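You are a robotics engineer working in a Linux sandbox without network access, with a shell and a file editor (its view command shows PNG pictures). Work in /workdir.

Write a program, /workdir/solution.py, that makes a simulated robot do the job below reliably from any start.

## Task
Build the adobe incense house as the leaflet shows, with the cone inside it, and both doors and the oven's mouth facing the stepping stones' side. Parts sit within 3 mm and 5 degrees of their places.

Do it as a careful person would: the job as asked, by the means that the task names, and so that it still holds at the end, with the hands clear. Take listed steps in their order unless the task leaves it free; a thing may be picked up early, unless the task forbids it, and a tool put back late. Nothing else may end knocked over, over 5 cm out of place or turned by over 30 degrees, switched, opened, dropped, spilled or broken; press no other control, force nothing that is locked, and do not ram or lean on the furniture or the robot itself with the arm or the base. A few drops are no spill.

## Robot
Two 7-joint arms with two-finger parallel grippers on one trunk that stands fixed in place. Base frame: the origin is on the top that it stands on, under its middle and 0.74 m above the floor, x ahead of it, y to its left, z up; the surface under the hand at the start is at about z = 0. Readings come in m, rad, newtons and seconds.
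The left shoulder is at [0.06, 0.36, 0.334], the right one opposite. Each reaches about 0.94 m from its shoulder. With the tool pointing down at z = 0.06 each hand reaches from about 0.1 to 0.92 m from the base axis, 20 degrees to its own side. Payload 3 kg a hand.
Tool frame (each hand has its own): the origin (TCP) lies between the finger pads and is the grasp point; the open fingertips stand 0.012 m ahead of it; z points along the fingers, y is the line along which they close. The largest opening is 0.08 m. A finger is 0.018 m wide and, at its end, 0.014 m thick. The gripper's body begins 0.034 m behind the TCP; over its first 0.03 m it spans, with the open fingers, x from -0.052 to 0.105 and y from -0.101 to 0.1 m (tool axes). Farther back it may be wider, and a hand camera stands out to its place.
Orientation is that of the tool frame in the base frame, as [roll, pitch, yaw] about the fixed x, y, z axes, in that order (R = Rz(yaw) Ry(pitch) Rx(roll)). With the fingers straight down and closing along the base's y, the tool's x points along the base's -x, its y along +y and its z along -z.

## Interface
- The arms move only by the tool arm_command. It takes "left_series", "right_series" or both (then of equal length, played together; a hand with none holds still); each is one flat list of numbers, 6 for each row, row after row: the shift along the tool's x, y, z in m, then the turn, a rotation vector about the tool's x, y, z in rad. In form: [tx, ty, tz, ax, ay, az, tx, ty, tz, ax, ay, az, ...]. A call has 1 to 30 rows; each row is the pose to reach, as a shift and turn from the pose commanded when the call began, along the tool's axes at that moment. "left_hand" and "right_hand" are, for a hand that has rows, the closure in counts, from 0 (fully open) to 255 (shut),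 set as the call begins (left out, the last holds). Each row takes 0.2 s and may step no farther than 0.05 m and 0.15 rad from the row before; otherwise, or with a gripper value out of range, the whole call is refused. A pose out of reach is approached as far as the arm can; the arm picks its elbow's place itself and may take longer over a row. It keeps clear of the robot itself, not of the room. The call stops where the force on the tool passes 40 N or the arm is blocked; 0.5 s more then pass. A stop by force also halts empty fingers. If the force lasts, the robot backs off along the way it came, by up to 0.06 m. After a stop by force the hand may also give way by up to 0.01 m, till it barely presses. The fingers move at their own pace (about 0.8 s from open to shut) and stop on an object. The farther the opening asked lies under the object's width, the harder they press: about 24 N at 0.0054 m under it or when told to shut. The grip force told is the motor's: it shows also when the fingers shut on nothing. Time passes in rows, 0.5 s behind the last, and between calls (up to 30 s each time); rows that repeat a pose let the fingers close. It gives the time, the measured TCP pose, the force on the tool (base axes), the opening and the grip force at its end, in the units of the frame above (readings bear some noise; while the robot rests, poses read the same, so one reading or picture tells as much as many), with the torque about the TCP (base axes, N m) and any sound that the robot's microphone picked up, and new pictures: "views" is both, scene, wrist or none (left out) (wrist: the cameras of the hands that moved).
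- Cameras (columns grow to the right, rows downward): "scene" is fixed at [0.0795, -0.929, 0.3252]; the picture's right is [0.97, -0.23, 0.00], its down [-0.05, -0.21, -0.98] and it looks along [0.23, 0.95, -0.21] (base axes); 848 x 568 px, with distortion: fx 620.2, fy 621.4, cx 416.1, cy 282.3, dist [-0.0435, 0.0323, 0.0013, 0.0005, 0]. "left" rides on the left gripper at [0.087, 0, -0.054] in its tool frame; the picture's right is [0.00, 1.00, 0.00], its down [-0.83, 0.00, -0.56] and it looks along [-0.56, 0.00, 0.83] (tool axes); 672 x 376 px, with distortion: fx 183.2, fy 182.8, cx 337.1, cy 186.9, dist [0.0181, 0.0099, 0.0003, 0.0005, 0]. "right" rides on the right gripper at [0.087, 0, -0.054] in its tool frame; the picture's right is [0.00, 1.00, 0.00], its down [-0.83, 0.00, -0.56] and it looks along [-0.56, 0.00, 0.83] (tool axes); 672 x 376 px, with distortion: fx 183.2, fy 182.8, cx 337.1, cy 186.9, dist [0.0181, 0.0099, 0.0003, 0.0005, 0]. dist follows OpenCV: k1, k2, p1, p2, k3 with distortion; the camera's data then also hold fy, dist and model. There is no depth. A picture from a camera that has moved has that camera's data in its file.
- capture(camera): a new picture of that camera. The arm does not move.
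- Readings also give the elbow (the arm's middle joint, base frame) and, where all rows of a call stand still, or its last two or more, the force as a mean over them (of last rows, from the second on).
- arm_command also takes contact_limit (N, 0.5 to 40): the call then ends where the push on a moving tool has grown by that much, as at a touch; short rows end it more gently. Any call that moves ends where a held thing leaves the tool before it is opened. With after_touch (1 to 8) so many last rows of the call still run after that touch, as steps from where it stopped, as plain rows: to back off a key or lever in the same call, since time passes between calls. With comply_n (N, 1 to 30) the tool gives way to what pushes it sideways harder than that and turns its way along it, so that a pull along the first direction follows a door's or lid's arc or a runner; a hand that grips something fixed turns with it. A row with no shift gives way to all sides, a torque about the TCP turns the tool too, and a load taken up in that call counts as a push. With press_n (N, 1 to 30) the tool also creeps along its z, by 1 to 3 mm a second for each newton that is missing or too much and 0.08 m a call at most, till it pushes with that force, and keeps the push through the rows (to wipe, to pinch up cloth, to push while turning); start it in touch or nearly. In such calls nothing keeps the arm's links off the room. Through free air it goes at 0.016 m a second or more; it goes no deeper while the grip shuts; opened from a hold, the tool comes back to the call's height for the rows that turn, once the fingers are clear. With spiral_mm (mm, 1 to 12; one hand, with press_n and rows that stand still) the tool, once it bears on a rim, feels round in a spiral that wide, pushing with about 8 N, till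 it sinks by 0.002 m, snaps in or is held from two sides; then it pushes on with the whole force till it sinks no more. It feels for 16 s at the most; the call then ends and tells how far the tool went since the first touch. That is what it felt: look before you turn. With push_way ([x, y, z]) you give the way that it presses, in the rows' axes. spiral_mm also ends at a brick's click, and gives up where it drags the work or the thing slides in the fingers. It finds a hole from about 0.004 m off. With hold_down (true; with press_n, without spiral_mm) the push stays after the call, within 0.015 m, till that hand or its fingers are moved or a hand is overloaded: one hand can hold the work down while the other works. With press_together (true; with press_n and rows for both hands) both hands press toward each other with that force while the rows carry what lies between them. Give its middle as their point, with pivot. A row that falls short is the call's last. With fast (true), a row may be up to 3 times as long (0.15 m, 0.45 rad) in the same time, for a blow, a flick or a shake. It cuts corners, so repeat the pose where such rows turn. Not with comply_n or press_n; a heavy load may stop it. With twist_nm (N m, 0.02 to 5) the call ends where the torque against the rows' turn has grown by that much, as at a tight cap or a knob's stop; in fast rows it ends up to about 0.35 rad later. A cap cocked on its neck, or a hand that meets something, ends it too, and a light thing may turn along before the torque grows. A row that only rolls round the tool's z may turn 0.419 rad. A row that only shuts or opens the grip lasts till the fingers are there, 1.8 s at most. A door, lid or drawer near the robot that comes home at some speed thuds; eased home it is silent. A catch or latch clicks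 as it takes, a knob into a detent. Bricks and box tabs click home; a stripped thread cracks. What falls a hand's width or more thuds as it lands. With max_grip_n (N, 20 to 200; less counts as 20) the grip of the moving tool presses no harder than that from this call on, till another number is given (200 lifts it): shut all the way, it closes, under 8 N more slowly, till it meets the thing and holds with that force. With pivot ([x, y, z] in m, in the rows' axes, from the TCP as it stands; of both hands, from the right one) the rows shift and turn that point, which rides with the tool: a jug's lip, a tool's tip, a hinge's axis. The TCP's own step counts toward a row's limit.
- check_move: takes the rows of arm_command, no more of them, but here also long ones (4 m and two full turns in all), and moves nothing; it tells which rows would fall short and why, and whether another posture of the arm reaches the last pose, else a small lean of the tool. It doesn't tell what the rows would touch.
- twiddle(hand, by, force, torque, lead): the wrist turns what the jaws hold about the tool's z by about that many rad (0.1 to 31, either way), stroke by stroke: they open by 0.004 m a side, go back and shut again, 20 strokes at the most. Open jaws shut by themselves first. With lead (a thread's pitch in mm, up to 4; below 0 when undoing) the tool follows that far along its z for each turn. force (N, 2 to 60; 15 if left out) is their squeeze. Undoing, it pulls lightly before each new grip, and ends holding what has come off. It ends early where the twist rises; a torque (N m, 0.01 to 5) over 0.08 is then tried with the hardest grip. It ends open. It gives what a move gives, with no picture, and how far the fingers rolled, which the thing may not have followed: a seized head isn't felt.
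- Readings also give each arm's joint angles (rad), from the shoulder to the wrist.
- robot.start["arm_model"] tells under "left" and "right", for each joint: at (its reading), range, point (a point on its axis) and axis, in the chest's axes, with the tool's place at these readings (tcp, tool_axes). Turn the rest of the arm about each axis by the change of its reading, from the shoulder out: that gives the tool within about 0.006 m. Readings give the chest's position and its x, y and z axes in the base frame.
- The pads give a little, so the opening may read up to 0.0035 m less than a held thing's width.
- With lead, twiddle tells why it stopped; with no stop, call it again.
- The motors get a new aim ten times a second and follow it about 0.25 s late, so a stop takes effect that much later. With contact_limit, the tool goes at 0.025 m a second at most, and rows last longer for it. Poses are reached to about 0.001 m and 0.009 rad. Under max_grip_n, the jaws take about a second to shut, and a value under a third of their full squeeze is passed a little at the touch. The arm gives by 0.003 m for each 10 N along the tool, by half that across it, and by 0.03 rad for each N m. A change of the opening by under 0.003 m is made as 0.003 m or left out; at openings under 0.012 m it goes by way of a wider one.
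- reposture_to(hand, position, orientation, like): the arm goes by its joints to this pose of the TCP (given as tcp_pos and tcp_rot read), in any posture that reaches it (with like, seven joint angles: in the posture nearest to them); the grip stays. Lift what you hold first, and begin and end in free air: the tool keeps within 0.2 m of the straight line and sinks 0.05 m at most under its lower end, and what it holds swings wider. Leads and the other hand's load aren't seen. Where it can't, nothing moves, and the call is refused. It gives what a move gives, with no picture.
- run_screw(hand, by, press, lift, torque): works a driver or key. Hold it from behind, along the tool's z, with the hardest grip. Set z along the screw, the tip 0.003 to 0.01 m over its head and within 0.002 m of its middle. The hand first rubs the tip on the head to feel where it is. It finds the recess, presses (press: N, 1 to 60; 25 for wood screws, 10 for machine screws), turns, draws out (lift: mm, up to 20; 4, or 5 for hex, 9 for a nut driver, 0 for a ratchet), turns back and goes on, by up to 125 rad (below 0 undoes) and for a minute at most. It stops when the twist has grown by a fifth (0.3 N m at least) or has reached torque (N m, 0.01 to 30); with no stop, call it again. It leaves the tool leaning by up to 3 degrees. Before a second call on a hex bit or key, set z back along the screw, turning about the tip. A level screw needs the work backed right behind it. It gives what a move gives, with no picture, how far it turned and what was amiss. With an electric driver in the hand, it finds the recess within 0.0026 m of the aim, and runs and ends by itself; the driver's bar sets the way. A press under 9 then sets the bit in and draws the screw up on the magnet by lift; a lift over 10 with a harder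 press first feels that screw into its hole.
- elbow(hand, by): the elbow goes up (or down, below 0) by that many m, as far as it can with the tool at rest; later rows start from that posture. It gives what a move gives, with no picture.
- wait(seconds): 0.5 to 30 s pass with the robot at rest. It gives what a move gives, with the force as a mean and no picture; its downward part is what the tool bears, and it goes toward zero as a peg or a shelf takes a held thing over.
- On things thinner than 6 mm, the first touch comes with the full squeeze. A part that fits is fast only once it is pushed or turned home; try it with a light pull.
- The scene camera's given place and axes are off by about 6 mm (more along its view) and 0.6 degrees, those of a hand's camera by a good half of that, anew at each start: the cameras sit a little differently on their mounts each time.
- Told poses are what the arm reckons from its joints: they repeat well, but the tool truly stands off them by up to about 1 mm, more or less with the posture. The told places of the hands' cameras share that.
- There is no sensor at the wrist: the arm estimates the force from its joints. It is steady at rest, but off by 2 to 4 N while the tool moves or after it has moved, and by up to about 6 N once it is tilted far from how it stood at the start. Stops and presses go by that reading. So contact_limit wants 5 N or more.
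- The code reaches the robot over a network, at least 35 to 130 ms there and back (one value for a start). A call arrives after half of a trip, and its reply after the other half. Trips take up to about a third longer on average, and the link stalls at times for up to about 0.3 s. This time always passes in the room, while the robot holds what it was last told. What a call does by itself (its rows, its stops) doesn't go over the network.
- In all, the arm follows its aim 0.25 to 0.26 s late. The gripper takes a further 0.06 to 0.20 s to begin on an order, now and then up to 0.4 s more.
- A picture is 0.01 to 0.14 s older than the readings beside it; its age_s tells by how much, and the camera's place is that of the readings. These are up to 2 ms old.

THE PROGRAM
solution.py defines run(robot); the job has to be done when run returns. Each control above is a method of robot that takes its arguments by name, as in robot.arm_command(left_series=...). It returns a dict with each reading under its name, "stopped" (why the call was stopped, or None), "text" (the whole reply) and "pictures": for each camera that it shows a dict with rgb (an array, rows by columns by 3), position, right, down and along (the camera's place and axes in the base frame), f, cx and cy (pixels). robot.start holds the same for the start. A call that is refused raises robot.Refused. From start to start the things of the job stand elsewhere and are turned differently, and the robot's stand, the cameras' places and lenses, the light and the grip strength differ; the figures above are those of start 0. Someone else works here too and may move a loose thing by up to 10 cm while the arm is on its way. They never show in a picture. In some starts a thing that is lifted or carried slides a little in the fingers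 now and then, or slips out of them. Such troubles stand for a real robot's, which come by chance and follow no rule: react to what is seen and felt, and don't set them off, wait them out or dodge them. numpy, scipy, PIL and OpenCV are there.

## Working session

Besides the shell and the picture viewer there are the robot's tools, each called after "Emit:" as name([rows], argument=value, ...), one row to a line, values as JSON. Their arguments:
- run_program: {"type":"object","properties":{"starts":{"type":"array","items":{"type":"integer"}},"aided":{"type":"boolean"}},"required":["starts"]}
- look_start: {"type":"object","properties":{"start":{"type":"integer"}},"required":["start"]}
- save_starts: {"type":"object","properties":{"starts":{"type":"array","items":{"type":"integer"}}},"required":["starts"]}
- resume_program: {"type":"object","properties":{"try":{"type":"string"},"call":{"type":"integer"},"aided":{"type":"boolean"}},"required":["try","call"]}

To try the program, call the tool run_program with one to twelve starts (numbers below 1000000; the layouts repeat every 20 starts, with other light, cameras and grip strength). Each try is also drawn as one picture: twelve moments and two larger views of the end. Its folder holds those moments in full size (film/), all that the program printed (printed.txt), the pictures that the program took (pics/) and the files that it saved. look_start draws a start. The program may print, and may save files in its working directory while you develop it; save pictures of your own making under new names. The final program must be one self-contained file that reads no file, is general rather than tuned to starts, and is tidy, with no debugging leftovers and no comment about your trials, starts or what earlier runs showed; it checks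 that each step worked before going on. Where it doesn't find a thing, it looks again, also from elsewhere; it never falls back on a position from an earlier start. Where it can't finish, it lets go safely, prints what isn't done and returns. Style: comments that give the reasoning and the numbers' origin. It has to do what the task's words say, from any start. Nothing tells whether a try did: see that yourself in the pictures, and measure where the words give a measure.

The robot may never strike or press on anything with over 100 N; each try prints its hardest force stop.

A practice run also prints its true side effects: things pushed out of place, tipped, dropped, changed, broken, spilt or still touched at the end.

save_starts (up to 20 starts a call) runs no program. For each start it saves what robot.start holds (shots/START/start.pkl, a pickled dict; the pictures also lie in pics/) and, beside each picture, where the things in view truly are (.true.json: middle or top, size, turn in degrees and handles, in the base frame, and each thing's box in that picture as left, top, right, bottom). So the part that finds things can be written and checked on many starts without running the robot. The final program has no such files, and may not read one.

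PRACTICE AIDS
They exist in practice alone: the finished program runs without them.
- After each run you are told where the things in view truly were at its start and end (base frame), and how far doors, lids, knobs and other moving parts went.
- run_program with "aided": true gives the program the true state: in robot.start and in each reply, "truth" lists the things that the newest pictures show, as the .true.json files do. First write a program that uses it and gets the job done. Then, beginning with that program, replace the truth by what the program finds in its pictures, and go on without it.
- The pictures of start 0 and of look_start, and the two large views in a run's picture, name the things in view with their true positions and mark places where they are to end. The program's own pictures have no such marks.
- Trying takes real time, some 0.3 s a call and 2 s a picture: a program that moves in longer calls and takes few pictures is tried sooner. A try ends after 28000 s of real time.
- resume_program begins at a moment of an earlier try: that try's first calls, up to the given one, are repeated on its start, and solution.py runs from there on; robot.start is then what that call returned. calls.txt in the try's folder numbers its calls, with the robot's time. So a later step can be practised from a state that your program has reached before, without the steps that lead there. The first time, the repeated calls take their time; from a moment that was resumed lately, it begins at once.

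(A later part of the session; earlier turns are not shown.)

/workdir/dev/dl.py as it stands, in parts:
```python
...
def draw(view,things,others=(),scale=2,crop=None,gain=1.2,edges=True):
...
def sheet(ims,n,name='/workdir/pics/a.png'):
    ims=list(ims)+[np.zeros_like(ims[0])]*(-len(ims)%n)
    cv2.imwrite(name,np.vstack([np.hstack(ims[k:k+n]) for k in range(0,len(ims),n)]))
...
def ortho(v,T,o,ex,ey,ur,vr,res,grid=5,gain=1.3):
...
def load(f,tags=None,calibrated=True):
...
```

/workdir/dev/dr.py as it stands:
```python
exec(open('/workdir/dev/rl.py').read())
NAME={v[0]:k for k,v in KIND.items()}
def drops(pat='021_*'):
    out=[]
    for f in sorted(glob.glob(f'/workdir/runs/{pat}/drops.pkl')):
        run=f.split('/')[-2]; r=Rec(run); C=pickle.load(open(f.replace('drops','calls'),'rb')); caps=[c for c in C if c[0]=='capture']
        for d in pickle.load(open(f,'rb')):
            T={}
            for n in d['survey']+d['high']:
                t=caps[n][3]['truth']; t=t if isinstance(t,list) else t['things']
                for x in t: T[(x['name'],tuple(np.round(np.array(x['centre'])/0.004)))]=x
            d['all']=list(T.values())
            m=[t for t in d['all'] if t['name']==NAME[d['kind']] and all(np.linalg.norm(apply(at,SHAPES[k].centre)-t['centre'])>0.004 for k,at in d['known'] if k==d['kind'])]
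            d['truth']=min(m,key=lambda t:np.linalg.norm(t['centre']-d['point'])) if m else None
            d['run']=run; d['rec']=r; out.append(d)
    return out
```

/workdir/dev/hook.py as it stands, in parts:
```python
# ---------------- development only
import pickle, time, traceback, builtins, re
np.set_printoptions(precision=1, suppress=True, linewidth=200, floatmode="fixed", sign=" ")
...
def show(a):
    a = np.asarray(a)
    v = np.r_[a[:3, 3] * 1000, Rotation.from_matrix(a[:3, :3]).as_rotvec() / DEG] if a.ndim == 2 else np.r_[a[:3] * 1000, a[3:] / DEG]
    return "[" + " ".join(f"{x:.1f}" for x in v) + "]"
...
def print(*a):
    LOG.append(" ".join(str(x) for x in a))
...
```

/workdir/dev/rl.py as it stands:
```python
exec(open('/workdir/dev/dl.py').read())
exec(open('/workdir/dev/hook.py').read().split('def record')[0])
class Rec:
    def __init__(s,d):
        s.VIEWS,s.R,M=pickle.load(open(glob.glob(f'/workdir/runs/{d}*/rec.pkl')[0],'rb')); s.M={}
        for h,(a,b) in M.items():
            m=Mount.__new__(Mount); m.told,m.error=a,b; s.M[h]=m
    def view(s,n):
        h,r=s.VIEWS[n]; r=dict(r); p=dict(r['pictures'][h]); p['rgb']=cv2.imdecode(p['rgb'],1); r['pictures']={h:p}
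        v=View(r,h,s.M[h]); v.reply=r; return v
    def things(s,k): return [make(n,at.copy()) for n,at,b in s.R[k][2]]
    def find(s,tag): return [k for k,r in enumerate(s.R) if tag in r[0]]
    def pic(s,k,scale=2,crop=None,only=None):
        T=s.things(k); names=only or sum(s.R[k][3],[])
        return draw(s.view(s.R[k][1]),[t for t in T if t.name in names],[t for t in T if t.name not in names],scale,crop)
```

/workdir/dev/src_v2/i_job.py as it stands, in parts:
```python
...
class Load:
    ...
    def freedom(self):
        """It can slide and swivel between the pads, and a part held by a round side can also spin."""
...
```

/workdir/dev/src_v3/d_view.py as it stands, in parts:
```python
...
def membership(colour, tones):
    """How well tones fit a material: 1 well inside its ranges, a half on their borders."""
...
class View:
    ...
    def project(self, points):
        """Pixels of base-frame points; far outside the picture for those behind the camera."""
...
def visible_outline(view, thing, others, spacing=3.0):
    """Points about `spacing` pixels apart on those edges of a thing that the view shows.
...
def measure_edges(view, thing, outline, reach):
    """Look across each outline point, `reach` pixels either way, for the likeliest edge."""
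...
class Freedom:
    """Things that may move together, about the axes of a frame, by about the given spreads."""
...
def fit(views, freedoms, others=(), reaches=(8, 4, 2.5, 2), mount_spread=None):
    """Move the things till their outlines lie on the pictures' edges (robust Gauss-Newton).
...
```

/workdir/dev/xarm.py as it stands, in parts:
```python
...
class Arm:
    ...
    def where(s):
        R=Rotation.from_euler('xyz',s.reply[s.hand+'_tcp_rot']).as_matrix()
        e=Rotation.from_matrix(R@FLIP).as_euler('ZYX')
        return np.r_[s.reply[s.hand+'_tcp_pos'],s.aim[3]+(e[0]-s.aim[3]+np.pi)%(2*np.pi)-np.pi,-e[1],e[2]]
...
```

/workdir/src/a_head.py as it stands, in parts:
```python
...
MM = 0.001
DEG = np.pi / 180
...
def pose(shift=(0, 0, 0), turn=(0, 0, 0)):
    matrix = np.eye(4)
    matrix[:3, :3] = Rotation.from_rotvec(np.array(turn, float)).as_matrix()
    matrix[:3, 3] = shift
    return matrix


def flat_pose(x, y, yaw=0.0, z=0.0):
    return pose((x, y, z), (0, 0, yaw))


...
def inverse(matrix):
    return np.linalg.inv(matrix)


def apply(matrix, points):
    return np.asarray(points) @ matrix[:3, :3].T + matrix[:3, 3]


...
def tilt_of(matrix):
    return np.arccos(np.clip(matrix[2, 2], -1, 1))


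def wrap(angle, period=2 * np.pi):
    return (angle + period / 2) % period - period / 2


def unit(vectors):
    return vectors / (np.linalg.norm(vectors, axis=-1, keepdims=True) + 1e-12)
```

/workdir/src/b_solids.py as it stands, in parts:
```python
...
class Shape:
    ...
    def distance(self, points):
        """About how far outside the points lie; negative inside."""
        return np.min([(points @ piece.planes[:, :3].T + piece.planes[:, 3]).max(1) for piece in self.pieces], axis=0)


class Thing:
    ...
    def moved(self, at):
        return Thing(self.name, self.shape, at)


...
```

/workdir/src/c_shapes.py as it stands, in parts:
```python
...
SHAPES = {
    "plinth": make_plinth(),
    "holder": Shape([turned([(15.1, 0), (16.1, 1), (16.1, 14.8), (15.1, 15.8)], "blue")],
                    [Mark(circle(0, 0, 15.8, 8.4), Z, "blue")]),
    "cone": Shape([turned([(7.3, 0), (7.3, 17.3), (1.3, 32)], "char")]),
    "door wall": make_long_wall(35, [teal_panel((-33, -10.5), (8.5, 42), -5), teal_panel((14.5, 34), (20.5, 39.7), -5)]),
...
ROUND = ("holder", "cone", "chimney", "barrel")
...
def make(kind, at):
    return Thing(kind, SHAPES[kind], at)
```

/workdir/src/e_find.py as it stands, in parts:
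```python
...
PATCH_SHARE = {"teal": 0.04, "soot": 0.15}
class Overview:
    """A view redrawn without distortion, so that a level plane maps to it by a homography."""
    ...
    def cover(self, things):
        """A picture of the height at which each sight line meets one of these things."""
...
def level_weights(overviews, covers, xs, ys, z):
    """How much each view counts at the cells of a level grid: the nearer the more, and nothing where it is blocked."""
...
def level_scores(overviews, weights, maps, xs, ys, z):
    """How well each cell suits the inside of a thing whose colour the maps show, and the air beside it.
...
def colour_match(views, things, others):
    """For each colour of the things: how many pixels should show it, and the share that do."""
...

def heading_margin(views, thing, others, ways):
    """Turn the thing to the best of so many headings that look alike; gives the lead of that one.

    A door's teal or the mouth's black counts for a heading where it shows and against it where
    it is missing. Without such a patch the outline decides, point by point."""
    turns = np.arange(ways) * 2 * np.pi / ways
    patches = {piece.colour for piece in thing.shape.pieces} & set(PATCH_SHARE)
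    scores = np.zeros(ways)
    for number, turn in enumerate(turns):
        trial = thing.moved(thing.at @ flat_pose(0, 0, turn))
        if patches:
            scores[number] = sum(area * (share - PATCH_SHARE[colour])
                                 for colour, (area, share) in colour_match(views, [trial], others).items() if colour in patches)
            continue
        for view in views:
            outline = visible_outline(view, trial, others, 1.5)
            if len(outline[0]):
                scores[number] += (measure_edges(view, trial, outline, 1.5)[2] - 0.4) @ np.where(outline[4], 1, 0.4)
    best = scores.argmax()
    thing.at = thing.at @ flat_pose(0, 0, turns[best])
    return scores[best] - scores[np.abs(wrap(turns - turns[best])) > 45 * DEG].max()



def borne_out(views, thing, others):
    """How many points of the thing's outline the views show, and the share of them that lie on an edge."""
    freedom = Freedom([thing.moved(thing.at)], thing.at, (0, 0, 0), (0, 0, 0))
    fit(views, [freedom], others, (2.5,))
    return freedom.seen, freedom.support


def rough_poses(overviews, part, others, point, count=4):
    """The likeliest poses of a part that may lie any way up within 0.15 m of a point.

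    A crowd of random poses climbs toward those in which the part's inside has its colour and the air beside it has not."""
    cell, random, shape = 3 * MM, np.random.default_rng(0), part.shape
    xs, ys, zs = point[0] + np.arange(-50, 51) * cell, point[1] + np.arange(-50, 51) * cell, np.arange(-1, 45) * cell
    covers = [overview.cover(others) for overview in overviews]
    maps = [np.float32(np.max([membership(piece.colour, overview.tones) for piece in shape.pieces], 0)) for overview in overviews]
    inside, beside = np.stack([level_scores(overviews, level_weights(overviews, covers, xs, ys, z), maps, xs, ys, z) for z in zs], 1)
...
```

View /workdir/pics/a.png

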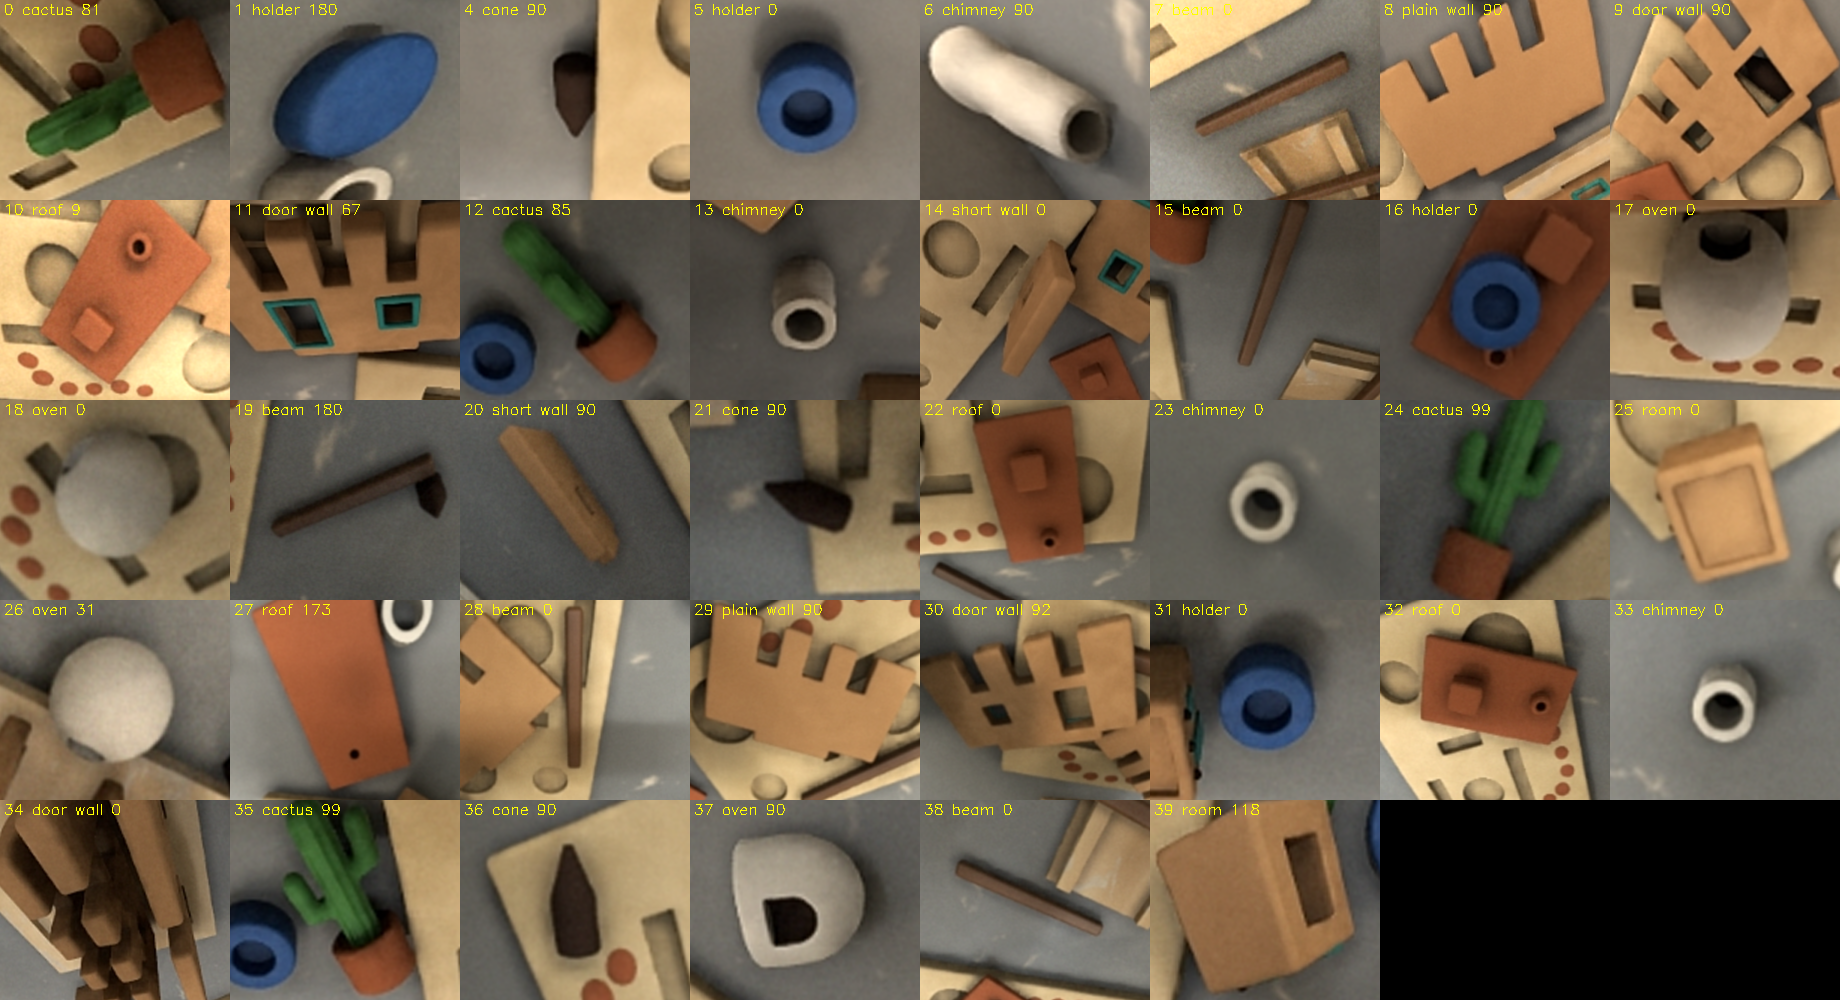

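```bash
cd /workdir && export OMP_NUM_THREADS=1; python3 - <<'EOF'
def sub(f,a,b,n=1):
    s=open(f).read(); assert s.count(a)>=1,(f,a); assert n!=1 or s.count(a)==1,(f,a,s.count(a)); open(f,'w').write(s.replace(a,b))
f='/workdir/src/e_find.py'
s=open(f).read(); a=s.index('def heading_margin'); b=s.index('def borne_out')
s=s[:a]+'''def patch_evidence(views, thing, others):
    """A door's teal or the mouth's black counts for a pose where it shows, and against it where it is missing."""
    return sum(area * (share - PATCH_SHARE[colour])
               for colour, (area, share) in colour_match(views, [thing], others).items() if colour in PATCH_SHARE)


def edge_evidence(views, thing, others):
    """Each point of the outline counts for a pose if it lies on an edge, and otherwise against it; rims count most."""
    total = 0.0
    for view in views:
        outline = visible_outline(view, thing, others, 1.5)
        if len(outline[0]):
            total += (measure_edges(view, thing, outline, 1.5)[2] - 0.4) @ np.where(outline[4], 1, 0.4)
    return total


def has_patch(thing):
    return any(piece.colour in PATCH_SHARE for piece in thing.shape.pieces)


def heading_margin(views, thing, others, ways):
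    """Turn the thing to the best of so many headings that look alike; gives the lead of that one."""
    turns = np.arange(ways) * 2 * np.pi / ways
    evidence = patch_evidence if has_patch(thing) else edge_evidence
    scores = np.array([evidence(views, thing.moved(thing.at @ flat_pose(0, 0, turn)), others) for turn in turns])
    best = scores.argmax()
    thing.at = thing.at @ flat_pose(0, 0, turns[best])
    return scores[best] - scores[np.abs(wrap(turns - turns[best])) > 45 * DEG].max()


'''+s[b:]+'''

def look_alikes(thing):
    """The thing, turned about its middle in each way that leaves the box round it much the same."""
    size, middle, found = thing.shape.high - thing.shape.low, pose(thing.shape.centre), {}
    for turn in Rotation.create_group("O"):
        axes = turn.as_matrix().round() + 0.0
        if np.abs(np.abs(axes) @ size - size).max() < 14 * MM:
            key = axes[:, 2] if thing.name in ROUND + ("oven",) else np.abs(axes[:, 0]) if thing.name == "beam" else axes
            found.setdefault(key.tobytes(), thing.moved(thing.at @ middle @ pose(turn=turn.as_rotvec()) @ inverse(middle)))
    return list(found.values())


def recognise(overviews, part, others, point):
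    """The part at its best-supported pose near a point, any way up, with the evidence for that and its support."""
    views = [overview.view for overview in overviews]

    def judged(trial, reaches):
        fit(views, [freedom := Freedom([trial], pose(trial.centre), [5 * MM] * 3, [10 * DEG] * 3)], others, reaches)
        evidence = edge_evidence(views, trial, others) + (patch_evidence(views, trial, others) / 2 if has_patch(trial) else 0)
        return evidence, freedom.support, trial

    trials = rough_poses(overviews, part, others, point)
    if np.linalg.norm((part.centre - point)[:2]) < 0.15:
        trials.append(part.moved(part.at))
    best = max((judged(trial, (8, 5, 3, 2)) for trial in trials), key=lambda result: result[0], default=(0, 0, None))
    if best[1] > 0.5:
        results = sorted([judged(trial, (6, 4, 2.5, 2)) for trial in look_alikes(best[2])], key=lambda result: -result[0])
        print("     alikes", part.name, *[f"{e:.0f}/{s:.2f}/{tilt_of(t.at) / DEG:.0f}" for e, s, t in results[:6]])  # DEV
        best = max(best, results[0], key=lambda result: result[0])
    return best
'''
open(f,'w').write(s)
EOF
cat > dev/t42.py <<'EOF'
exec(open('/workdir/dev/dr.py').read())
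D=drops(); ims=[]; which=os.environ.get('W','high'); out={}
for k in (map(int,sys.argv[2:]) if sys.argv[2:] else range(len(D))):
    d=D[k]; t=d['truth']
    if not t or not d[which] or (sys.argv[1]!='a' and k%2!=int(sys.argv[1])): continue
    vs=[d['rec'].view(n) for n in d[which]]; t0=time.time(); others=[make(*x) for x in d['known']]
    part=make(d['kind'],pose((5,5,0))); ov=[Overview(v) for v in vs]
    e,s,T=recognise(ov,part,others,d['point'])
    print(k,d['kind'],f'ev {e:.0f} sup {s:.2f}',T and ((T.centre-t['centre'])*1000,round(tilt_of(T.at)/DEG),t['tilt']),f'{time.time()-t0:.0f}s',flush=True)
    if T: out[k]=T.at
pickle.dump(out,open(f'/tmp/rec_{which}_{sys.argv[1]}.pkl','wb'))
EOF
(timeout 560 python3 dev/t42.py 0 > /tmp/o0 2>&1 & timeout 560 python3 dev/t42.py 1 > /tmp/o1 2>&1; wait); cat /tmp/o0 /tmp/o1 | cut -c1-150
```

```text
     alikes cactus 203/0.99/81 174/0.86/81 144/0.75/81 134/0.71/81 38/0.46/102 36/0.49/101
0 cactus ev 203 sup 0.99 (array([-0.4, -0.0,  0.8]), 81, 81) 6s
     alikes cone 52/0.99/91 40/0.82/80
4 cone ev 52 sup 0.99 (array([-0.3, -0.2,  1.0]), 91, 90) 3s
6 chimney ev -35 sup 0.19 (array([204.0,  39.6,  -0.0]), 98, 90) 2s
     alikes plain wall 399/0.94/90 398/0.95/90 68/0.51/90 64/0.46/90
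8 plain wall ev 399 sup 0.94 (array([-0.3,  0.1,  0.9]), 90, 90) 5s
     alikes roof 309/0.94/9 248/0.96/171 247/0.96/171 141/0.66/12
10 roof ev 309 sup 0.94 (array([ 0.4, -0.2,  0.5]), 9, 9) 4s
     alikes cactus 198/1.00/84 187/0.95/84 112/0.74/85 109/0.73/84 31/0.44/82 28/0.51/85
12 cactus ev 198 sup 1.00 (array([-0.0, -0.7,  0.6]), 84, 85) 5s
     alikes short wall 189/0.96/0 188/0.97/0 102/0.69/180 100/0.69/180 70/0.57/89 70/0.57/89
14 short wall ev 189 sup 0.96 (array([-0.2, -0.1,  0.5]), 0, 0) 4s
     alikes holder 82/0.78/147 73/0.64/42
16 holder ev 82 sup 0.78 (array([-0.4, -0.5,  4.0]), 147, 0) 2s
     alikes oven 120/0.95/0 68/0.65/94 60/0.70/92 55/0.64/96 50/0.67/94 27/0.50/176
18 oven ev 125 sup 0.93 (array([-0.4,  0.3,  1.2]), 1, 0) 4s
     alikes short wall 177/0.95/90 175/0.96/90 118/0.77/91 118/0.75/90 90/0.70/2 81/0.66/1
20 short wall ev 177 sup 0.95 (array([-0.2,  0.2,  1.1]), 90, 90) 4s
     alikes roof 320/0.98/0 262/0.99/180 262/0.98/180 240/0.90/0
22 roof ev 320 sup 0.98 (array([ 0.2, -0.4,  0.3]), 0, 0) 4s
     alikes cactus 198/0.98/100 160/0.91/100 157/0.88/100 140/0.85/100 15/0.48/72 15/0.50/74
24 cactus ev 198 sup 0.98 (array([ 0.1,  0.2,  1.3]), 100, 99) 6s
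     alikes oven 132/0.95/30 88/0.76/112 77/0.70/109 56/0.63/80 33/0.59/69 27/0.56/169
26 oven ev 132 sup 0.95 (array([ 0.4, -0.1,  1.1]), 30, 31) 4s
     alikes beam 198/0.93/94
28 beam ev 199 sup 0.93 (array([-0.5, -0.6,  0.3]), 90, 0) 3s
30 door wall ev -41 sup 0.31 (array([ 81.0, -24.6,   1.7]), 86, 92) 4s
     alikes roof 316/0.95/1 258/0.96/179 257/0.95/180 229/0.85/0
32 roof ev 317 sup 0.95 (array([ 0.3, -0.1,  0.0]), 1, 0) 5s
     alikes door wall 226/0.58/9 168/0.65/7 81/0.51/168 28/0.51/169
34 door wall ev 226 sup 0.58 (array([ 3.8,  1.0,  3.3]), 9, 0) 9s
     alikes cone 76/0.99/91 41/0.69/70
36 cone ev 76 sup 1.00 (array([ 0.3, -0.6,  0.9]), 92, 90) 3s
     alikes beam 171/0.92/62
38 beam ev 172 sup 0.92 (array([ 0.6,  0.3,  1.1]), 117, 0) 3s
     alikes holder 39/0.84/130 -4/0.53/50
1 holder ev 39 sup 0.84 (array([ 0.1,  0.2,  0.2]), 130, 180) 4s
     alikes holder 76/0.73/139 58/0.67/51
5 holder ev 77 sup 0.71 (array([ 0.5, -1.1,  2.4]), 138, 0) 2s
     alikes beam 198/0.99/176
7 beam ev 198 sup 1.00 (array([ 0.0,  0.7,  0.1]), 5, 0) 3s
     alikes door wall 243/0.89/89 83/0.54/89 -133/0.60/89 -247/0.38/89
9 door wall ev 244 sup 0.88 (array([105.9,  45.2,  -6.1]), 89, 90) 6s
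     alikes door wall 2588/0.95/66 894/0.48/114 405/0.96/66 89/0.52/114
11 door wall ev 2588 sup 0.95 (array([-0.3,  0.4,  0.4]), 66, 67) 7s
     alikes chimney 6/0.46/120 -2/0.41/103 -2/0.39/32 -6/0.38/139 -11/0.34/73 -21/0.40/56
13 chimney ev 6 sup 0.52 (array([-133.7,  -54.7,   87.0]), 121, 0) 4s
     alikes beam 190/0.96/75
15 beam ev 190 sup 0.95 (array([-0.5,  0.2,  0.1]), 107, 0) 3s
     alikes oven 125/0.91/0 75/0.67/96 71/0.73/87 69/0.62/90 64/0.62/92 26/0.57/173
17 oven ev 134 sup 0.96 (array([ 0.1,  0.3,  0.7]), 0, 0) 4s
     alikes beam 188/0.99/179
19 beam ev 188 sup 0.99 (array([-0.1, -0.7,  0.6]), 3, 180) 3s
     alikes cone 80/0.99/89 36/0.60/75
21 cone ev 80 sup 0.99 (array([ 0.7,  0.1,  0.7]), 90, 90) 2s
23 chimney ev -8 sup 0.37 (array([ -40.9, -108.4,   52.8]), 87, 0) 2s
     alikes room 221/0.95/1 191/0.91/180 157/0.90/1 150/0.89/180 132/0.85/98 131/0.84/82
25 room ev 221 sup 0.95 (array([-0.1, -0.7,  1.0]), 1, 0) 9s
27 roof ev -66 sup 0.22 (array([ 17.9,   9.9,  28.2]), 51, 173) 4s
     alikes plain wall 365/0.86/90 362/0.85/90 62/0.46/89 59/0.46/90
29 plain wall ev 365 sup 0.86 (array([-0.3, -0.7,  0.4]), 90, 90) 5s
     alikes holder 211/0.94/2 91/0.93/178
31 holder ev 211 sup 0.94 (array([ 0.5, -0.4,  0.1]), 2, 0) 3s
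33 chimney ev -7 sup 0.38 (array([   8.8,  112.7,   55.1]), 106, 0) 2s
     alikes cactus 203/0.98/99 149/0.88/99 148/0.84/99 138/0.82/99 37/0.54/76 32/0.50/84
35 cactus ev 203 sup 0.98 (array([ 0.7, -0.2,  0.4]), 99, 99) 7s
     alikes oven 334/0.74/90 274/0.55/87 72/0.65/169 55/0.57/90 45/0.68/24 42/0.51/79
37 oven ev 334 sup 0.74 (array([ 0.3, -0.7, -0.3]), 90, 90) 5s
     alikes room 439/0.94/118 291/0.88/62 149/0.93/63 148/0.91/117 128/0.60/144 92/0.70/91
39 room ev 439 sup 0.94 (array([ 0.3,  0.2,  0.8]), 118, 118) 10s
```

```bash
cd /workdir && export OMP_NUM_THREADS=1; cat > dev/t43.py <<'EOF'
exec(open('/workdir/dev/dr.py').read())
D=drops(); ims=[]
for k,col in ((13,'cream'),(23,'cream'),(33,'cream'),(27,'tile')):
    d=D[k]; t=d['truth']
    for n in d['high'][:3]:
        v=d['rec'].view(n); c=tuple(v.project(np.array(t['centre'])))
        ims+=[cv2.resize(cv2.getRectSubPix(x,(150,120),c),None,fx=2,fy=2) for x in (draw(v,[],[],1),cv2.cvtColor(np.uint8(255*membership(col,v.tones)),cv2.COLOR_GRAY2BGR))]
sheet(ims,6)
EOF
python3 dev/t43.py
```

```text
(no output)
```

View /workdir/pics/a.png

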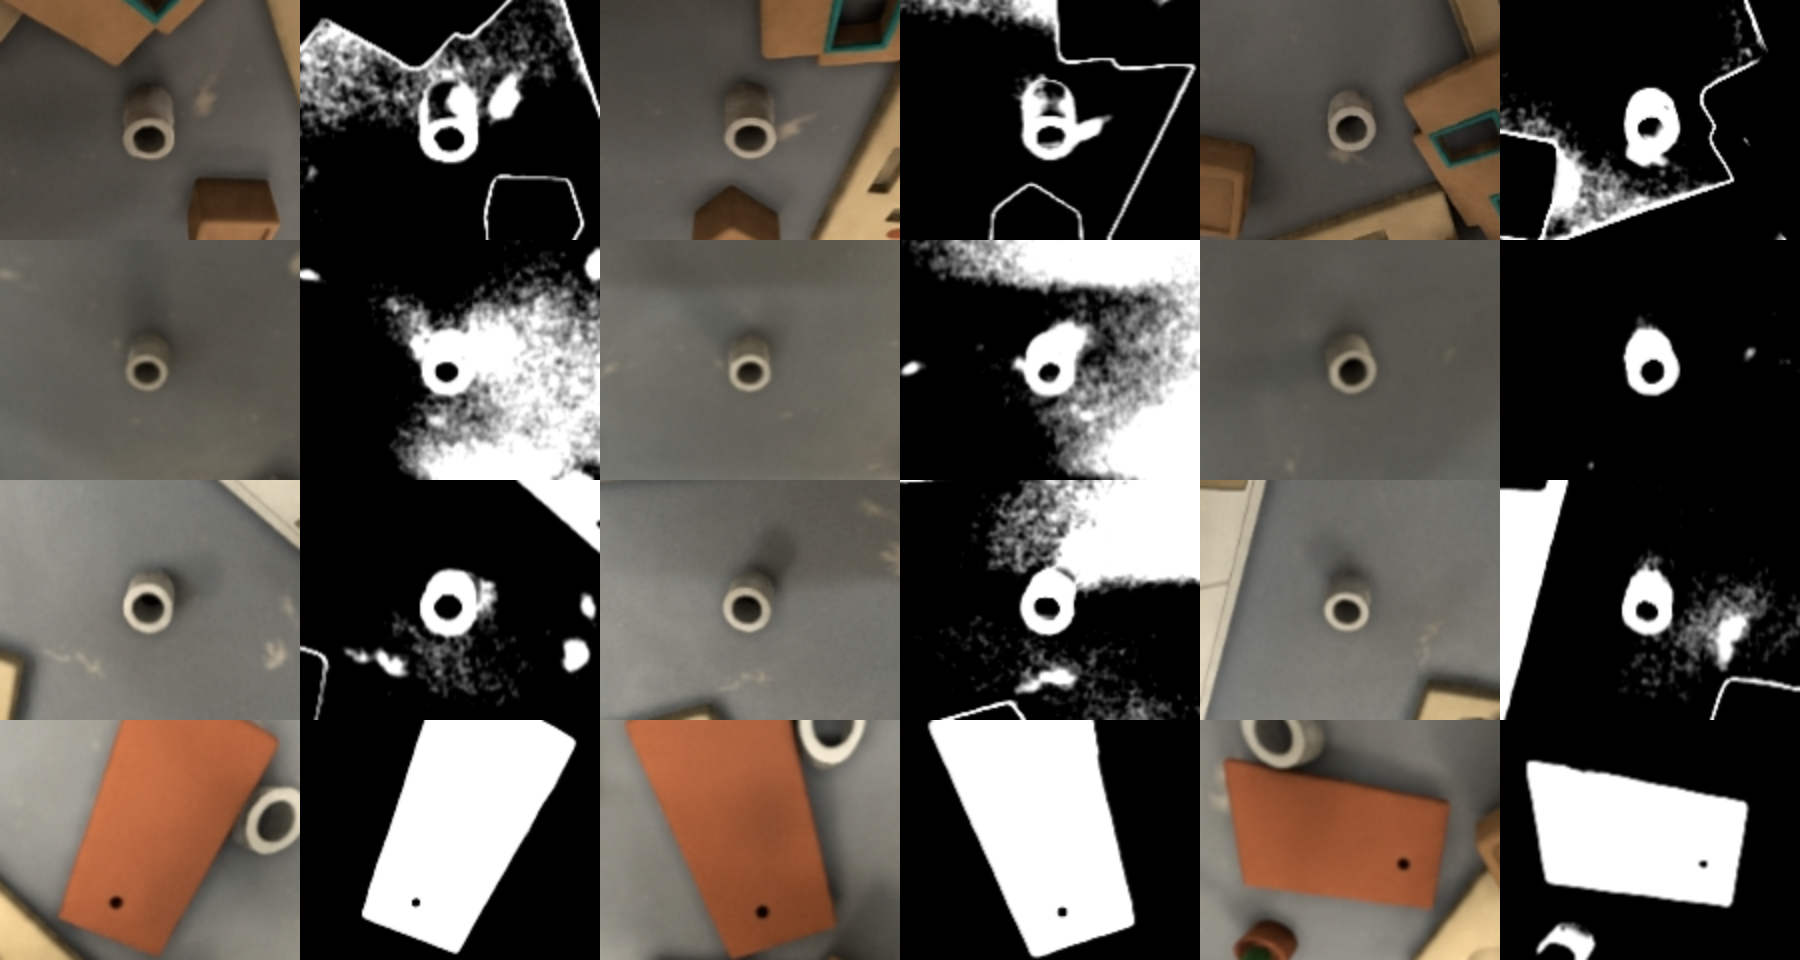

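```bash
cd /workdir && export OMP_NUM_THREADS=1; python3 - <<'EOF'
f='/workdir/src/e_find.py'
s=open(f).read(); a=s.index('def rough_poses'); b=s.index('def look_alikes')
s=s[:a]+'''CELL = 3 * MM
QUARTER_TURNS = Rotation.create_group("O")


def colour_volumes(overviews, part, others, point):
    """The level scores for a part's colours in a box of cells round a point, and that box's first corner."""
    xs, ys, zs = point[0] + np.arange(-50, 51) * CELL, point[1] + np.arange(-50, 51) * CELL, np.arange(-1, 45) * CELL
    covers = [overview.cover(others) for overview in overviews]
    colours = {piece.colour for piece in part.shape.pieces}
    maps = [np.float32(np.max([membership(colour, overview.tones) for colour in colours], 0)) for overview in overviews]
    # These views are so near that a single one would count as proof.
    inside, beside = np.transpose([level_scores(overviews, level_weights(overviews, covers, xs, ys, z) / 4, maps, xs, ys, z)
                                   for z in zs], (1, 3, 2, 0))
    inside[..., 0], beside[..., 0] = -1, 0.7
    return inside, beside, np.array([xs[0], ys[0], zs[0]])


def rough_poses(part, inside, beside, corner, level):
    """The three likeliest poses of a part, either lying level on one of its six sides or anyhow.

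    A crowd of random poses climbs toward those in which the part's inside has its colour and the air beside it has not."""
    random, shape = np.random.default_rng(0), part.shape
    probes = random.uniform(shape.low - 9 * MM, shape.high + 9 * MM, (4000, 3))
    away = shape.distance(probes)
    probes = [probes[chosen][:100] - shape.centre for chosen in (away < 0, (away > 2 * MM) & (away < 8 * MM))]

    def score(centres, turns):
        means = [ndimage.map_coordinates(volume, ((turns.as_matrix() @ own.T + (centres - corner)[..., None]) / CELL)
                                         .transpose(1, 0, 2), order=1, mode="nearest").mean(1)
                 for volume, own in zip((inside, beside), probes)]
        return np.maximum(means[0], 0) ** 1.5 * means[1] * np.exp(-centres[:, 2] / 0.25)

    cells = np.indices(inside.shape).reshape(3, -1).T * CELL
    chances = np.maximum(inside, 0).ravel() ** 4 * np.exp(-np.linalg.norm(cells - (0.15, 0.15, 0), axis=1) / 0.05)
    centres = corner + random.choice(cells, 2400, p=chances / chances.sum())
    axes = Z if level else np.ones(3)
    turns = Rotation.from_rotvec(random.normal(0, 4, centres.shape) * axes) * QUARTER_TURNS[random.integers(24, size=len(centres))]
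    scores = score(centres, turns)
    for step in np.geomspace(1, 0.05, 70):
        trial = centres + random.normal(0, step * shape.radius / 5, centres.shape)
        trial_turns = Rotation.from_rotvec(random.normal(0, step * 0.4, centres.shape) * axes) * turns
        scores = np.c_[scores, score(trial, trial_turns)]
        better, kept = scores.argmax(1)[:, None] > 0, np.argsort(-scores.max(1))[:int(len(scores) * 0.965)]
        centres, scores = np.where(better, trial, centres)[kept], scores.max(1)[kept]
        turns = Rotation.from_quat(np.where(better, trial_turns.as_quat(), turns.as_quat())[kept])
    found = []
    for centre, turn, own_score in zip(centres, turns.as_rotvec(), scores):
        trial = part.moved(pose(centre, turn) @ pose(-shape.centre))
        body = apply(trial.at, probes[0] + shape.centre)
        if own_score > max(0.5 * scores[0], 0.12) and all(np.mean(shape.distance(apply(inverse(other.at), body)) < 0) < 0.7
                                                          for other in found):
            found.append(trial)
            print(f"       rough {level} {own_score:.2f}", show(pose(centre, turn))) if len(found) < 4 and os.environ.get("V") else 0  # DEV
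    return found[:3]


'''+s[b:]
s=s.replace('for turn in Rotation.create_group("O"):','for turn in QUARTER_TURNS:')
s=s.replace('''    trials = rough_poses(overviews, part, others, point)
''','''    volumes = colour_volumes(overviews, part, others, point)
    trials = rough_poses(part, *volumes, True) + rough_poses(part, *volumes, False) if volumes[0].max() > 0.4 else []
''')
open(f,'w').write(s)
EOF
sed -i 's/^import pickle, time/import os, pickle, time/' dev/hook.py
cat > dev/t44.py <<'EOF'
exec(open('/workdir/dev/dr.py').read())
D=drops(); P={**pickle.load(open('/tmp/rec_high_0.pkl','rb')),**pickle.load(open('/tmp/rec_high_1.pkl','rb'))}; ims=[]
def best(k,nrm,lowhigh=('low','high')):
    d=D[k]; vs=[d['rec'].view(n) for w in lowhigh for n in d[w]]; c=apply(P[k],SHAPES[d['kind']].centre)
    return max(vs,key=lambda v:unit(v.eye-c)@(P[k][:3,:3]@nrm)/np.linalg.norm(v.eye-c)**0.3*v.inside(v.project(c),20))
ims.append(ortho(best(39,-Z),P[39],(0,0,0),X_,-Y_,(-25,25),(-25,25),0.12))
ims.append(ortho(best(25,Z),P[25],(0,0,32.5),X_,Y_,(-25,25),(-25,25),0.12))
ims.append(ortho(best(37,-Z),P[37],(0,0,0),X_,-Y_,(-25,25),(-25,25),0.12))
ims.append(ortho(best(11,-Y),P[11],(0,-5,0),X_,Z_,(-40,40),(-10,70),0.192))
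ims.append(ortho(best(20,-Y),P[20],(0,-5,0),X_,Z_,(-40,40),(-10,70),0.192))
ims.append(ortho(best(20,Y),P[20],(0,5,0),X_,Z_,(-40,40),(-10,70),0.192))
sheet([cv2.resize(i,(417,417)) for i in ims],3)
EOF
python3 dev/t44.py; V=1 python3 dev/t42.py a 1 5 16 13 23 33 27 34 | cut -c1-150
```

```text
       rough True 0.50 [398.7 -149.8 15.3 27.7 -86.9 27.7]
       rough True 0.50 [397.1 -146.4 16.7 87.8 55.1 -87.8]
       rough False 0.53 [397.8 -149.9 17.0 131.1 2.8 -58.9]
       rough False 0.52 [398.3 -146.7 16.5 71.0 77.2 -118.5]
       rough False 0.51 [396.3 -146.6 20.5 137.9 21.7 -72.8]
     alikes holder 40/0.82/130 -5/0.53/50
1 holder ev 40 sup 0.82 (array([ 0.1,  0.3,  0.4]), 130, 180) 5s
       rough True 0.70 [263.0 150.3 9.8 124.3 -130.2 -0.0]
       rough False 0.71 [262.4 150.0 10.3 27.3 161.3 7.1]
       rough False 0.71 [263.9 149.6 12.9 -133.2 29.2 46.1]
       rough False 0.71 [262.9 150.6 11.6 33.9 -53.7 -163.9]
     alikes holder 225/0.99/2 102/0.99/176
5 holder ev 225 sup 0.99 (array([-0.3, -0.6,  0.2]), 2, 0) 5s
       rough True 0.55 [366.0 2.9 24.0 57.0 85.6 85.6]
       rough False 0.65 [367.3 5.3 24.7 -86.1 106.0 -40.1]
     alikes holder 78/0.72/143 70/0.61/41
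16 holder ev 78 sup 0.72 (array([-1.0, -0.4,  4.9]), 143, 0) 4s
       rough True 0.54 [254.3 185.2 17.7 -12.3 121.2 -121.2]
       rough True 0.52 [254.8 186.7 19.8 -85.9 -56.8 -85.9]
       rough False 0.54 [254.6 185.0 17.9 -7.1 122.5 -118.4]
       rough False 0.54 [255.2 186.4 20.8 53.2 -70.4 32.4]
     alikes chimney 192/0.97/1 86/0.94/179 29/0.53/94 28/0.57/73 27/0.57/106 16/0.51/84
13 chimney ev 192 sup 0.97 (array([ 0.6,  0.4,  0.5]), 1, 0) 6s
       rough True 0.57 [389.7 -207.7 15.6 89.7 8.6 8.6]
       rough True 0.57 [395.0 -215.1 14.0 173.4 48.3 0.0]
       rough True 0.57 [388.5 -208.2 21.6 89.8 6.3 6.3]
       rough False 0.60 [393.6 -211.7 13.6 -108.5 -15.5 -42.4]
       rough False 0.59 [392.3 -212.7 12.1 -139.5 -57.3 32.8]
       rough False 0.58 [389.3 -208.2 13.2 -102.6 -17.2 10.7]
     alikes chimney 178/0.98/1 75/0.96/179 22/0.52/80 22/0.55/93 20/0.52/102 18/0.46/87
23 chimney ev 178 sup 0.98 (array([-0.5,  0.5,  0.7]), 1, 0) 5s
       rough True 0.58 [468.2 -79.8 17.8 -5.5 -89.9 -5.5]
       rough True 0.56 [469.1 -81.4 20.0 86.9 -27.6 -27.6]
       rough True 0.54 [469.2 -80.4 18.8 0.0 0.0 69.2]
       rough False 0.58 [468.0 -79.9 17.1 -6.0 -89.4 -1.8]
       rough False 0.57 [469.9 -79.2 21.0 -9.0 92.7 25.9]
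       rough False 0.56 [468.8 -80.8 23.9 105.8 -16.3 22.3]
     alikes chimney 172/0.94/0 69/0.91/179 43/0.67/93 35/0.64/98 28/0.60/98 25/0.61/81
33 chimney ev 173 sup 0.95 (array([ 0.4, -0.1,  0.3]), 0, 0) 5s
       rough True 0.42 [369.5 -26.6 25.2 8.6 -123.1 -123.1]
       rough True 0.42 [374.2 -48.2 33.9 -0.0 -0.0 -157.2]
       rough True 0.42 [372.0 -48.8 36.0 -0.0 -0.0 -155.3]
       rough False 0.51 [374.3 -32.5 40.1 -28.3 -76.1 -111.2]
       rough False 0.50 [391.5 -35.3 39.1 -57.3 -35.5 -138.3]
       rough False 0.49 [370.4 -31.1 39.3 -25.8 -75.4 -96.1]
     alikes roof 230/0.94/174 230/0.94/174 194/0.81/6 193/0.81/6
27 roof ev 230 sup 0.94 (array([ 0.9,  0.2,  1.1]), 174, 173) 7s
       rough True 0.35 [336.0 277.8 58.9 -136.2 -117.7 -0.0]
       rough True 0.34 [332.9 272.2 59.8 115.3 -138.2 -0.0]
       rough True 0.34 [337.8 273.3 54.1 -0.0 -0.0 -95.5]
       rough False 0.41 [336.9 274.6 51.7 13.8 -8.0 -97.1]
       rough False 0.39 [336.2 278.5 63.0 127.3 106.6 9.3]
       rough False 0.38 [336.5 273.1 55.8 125.8 108.0 10.6]
     alikes door wall 408/0.80/3 241/0.77/3 85/0.47/169 29/0.49/170
34 door wall ev 408 sup 0.80 (array([ 1.7, -0.2,  0.6]), 3, 0) 11s
```

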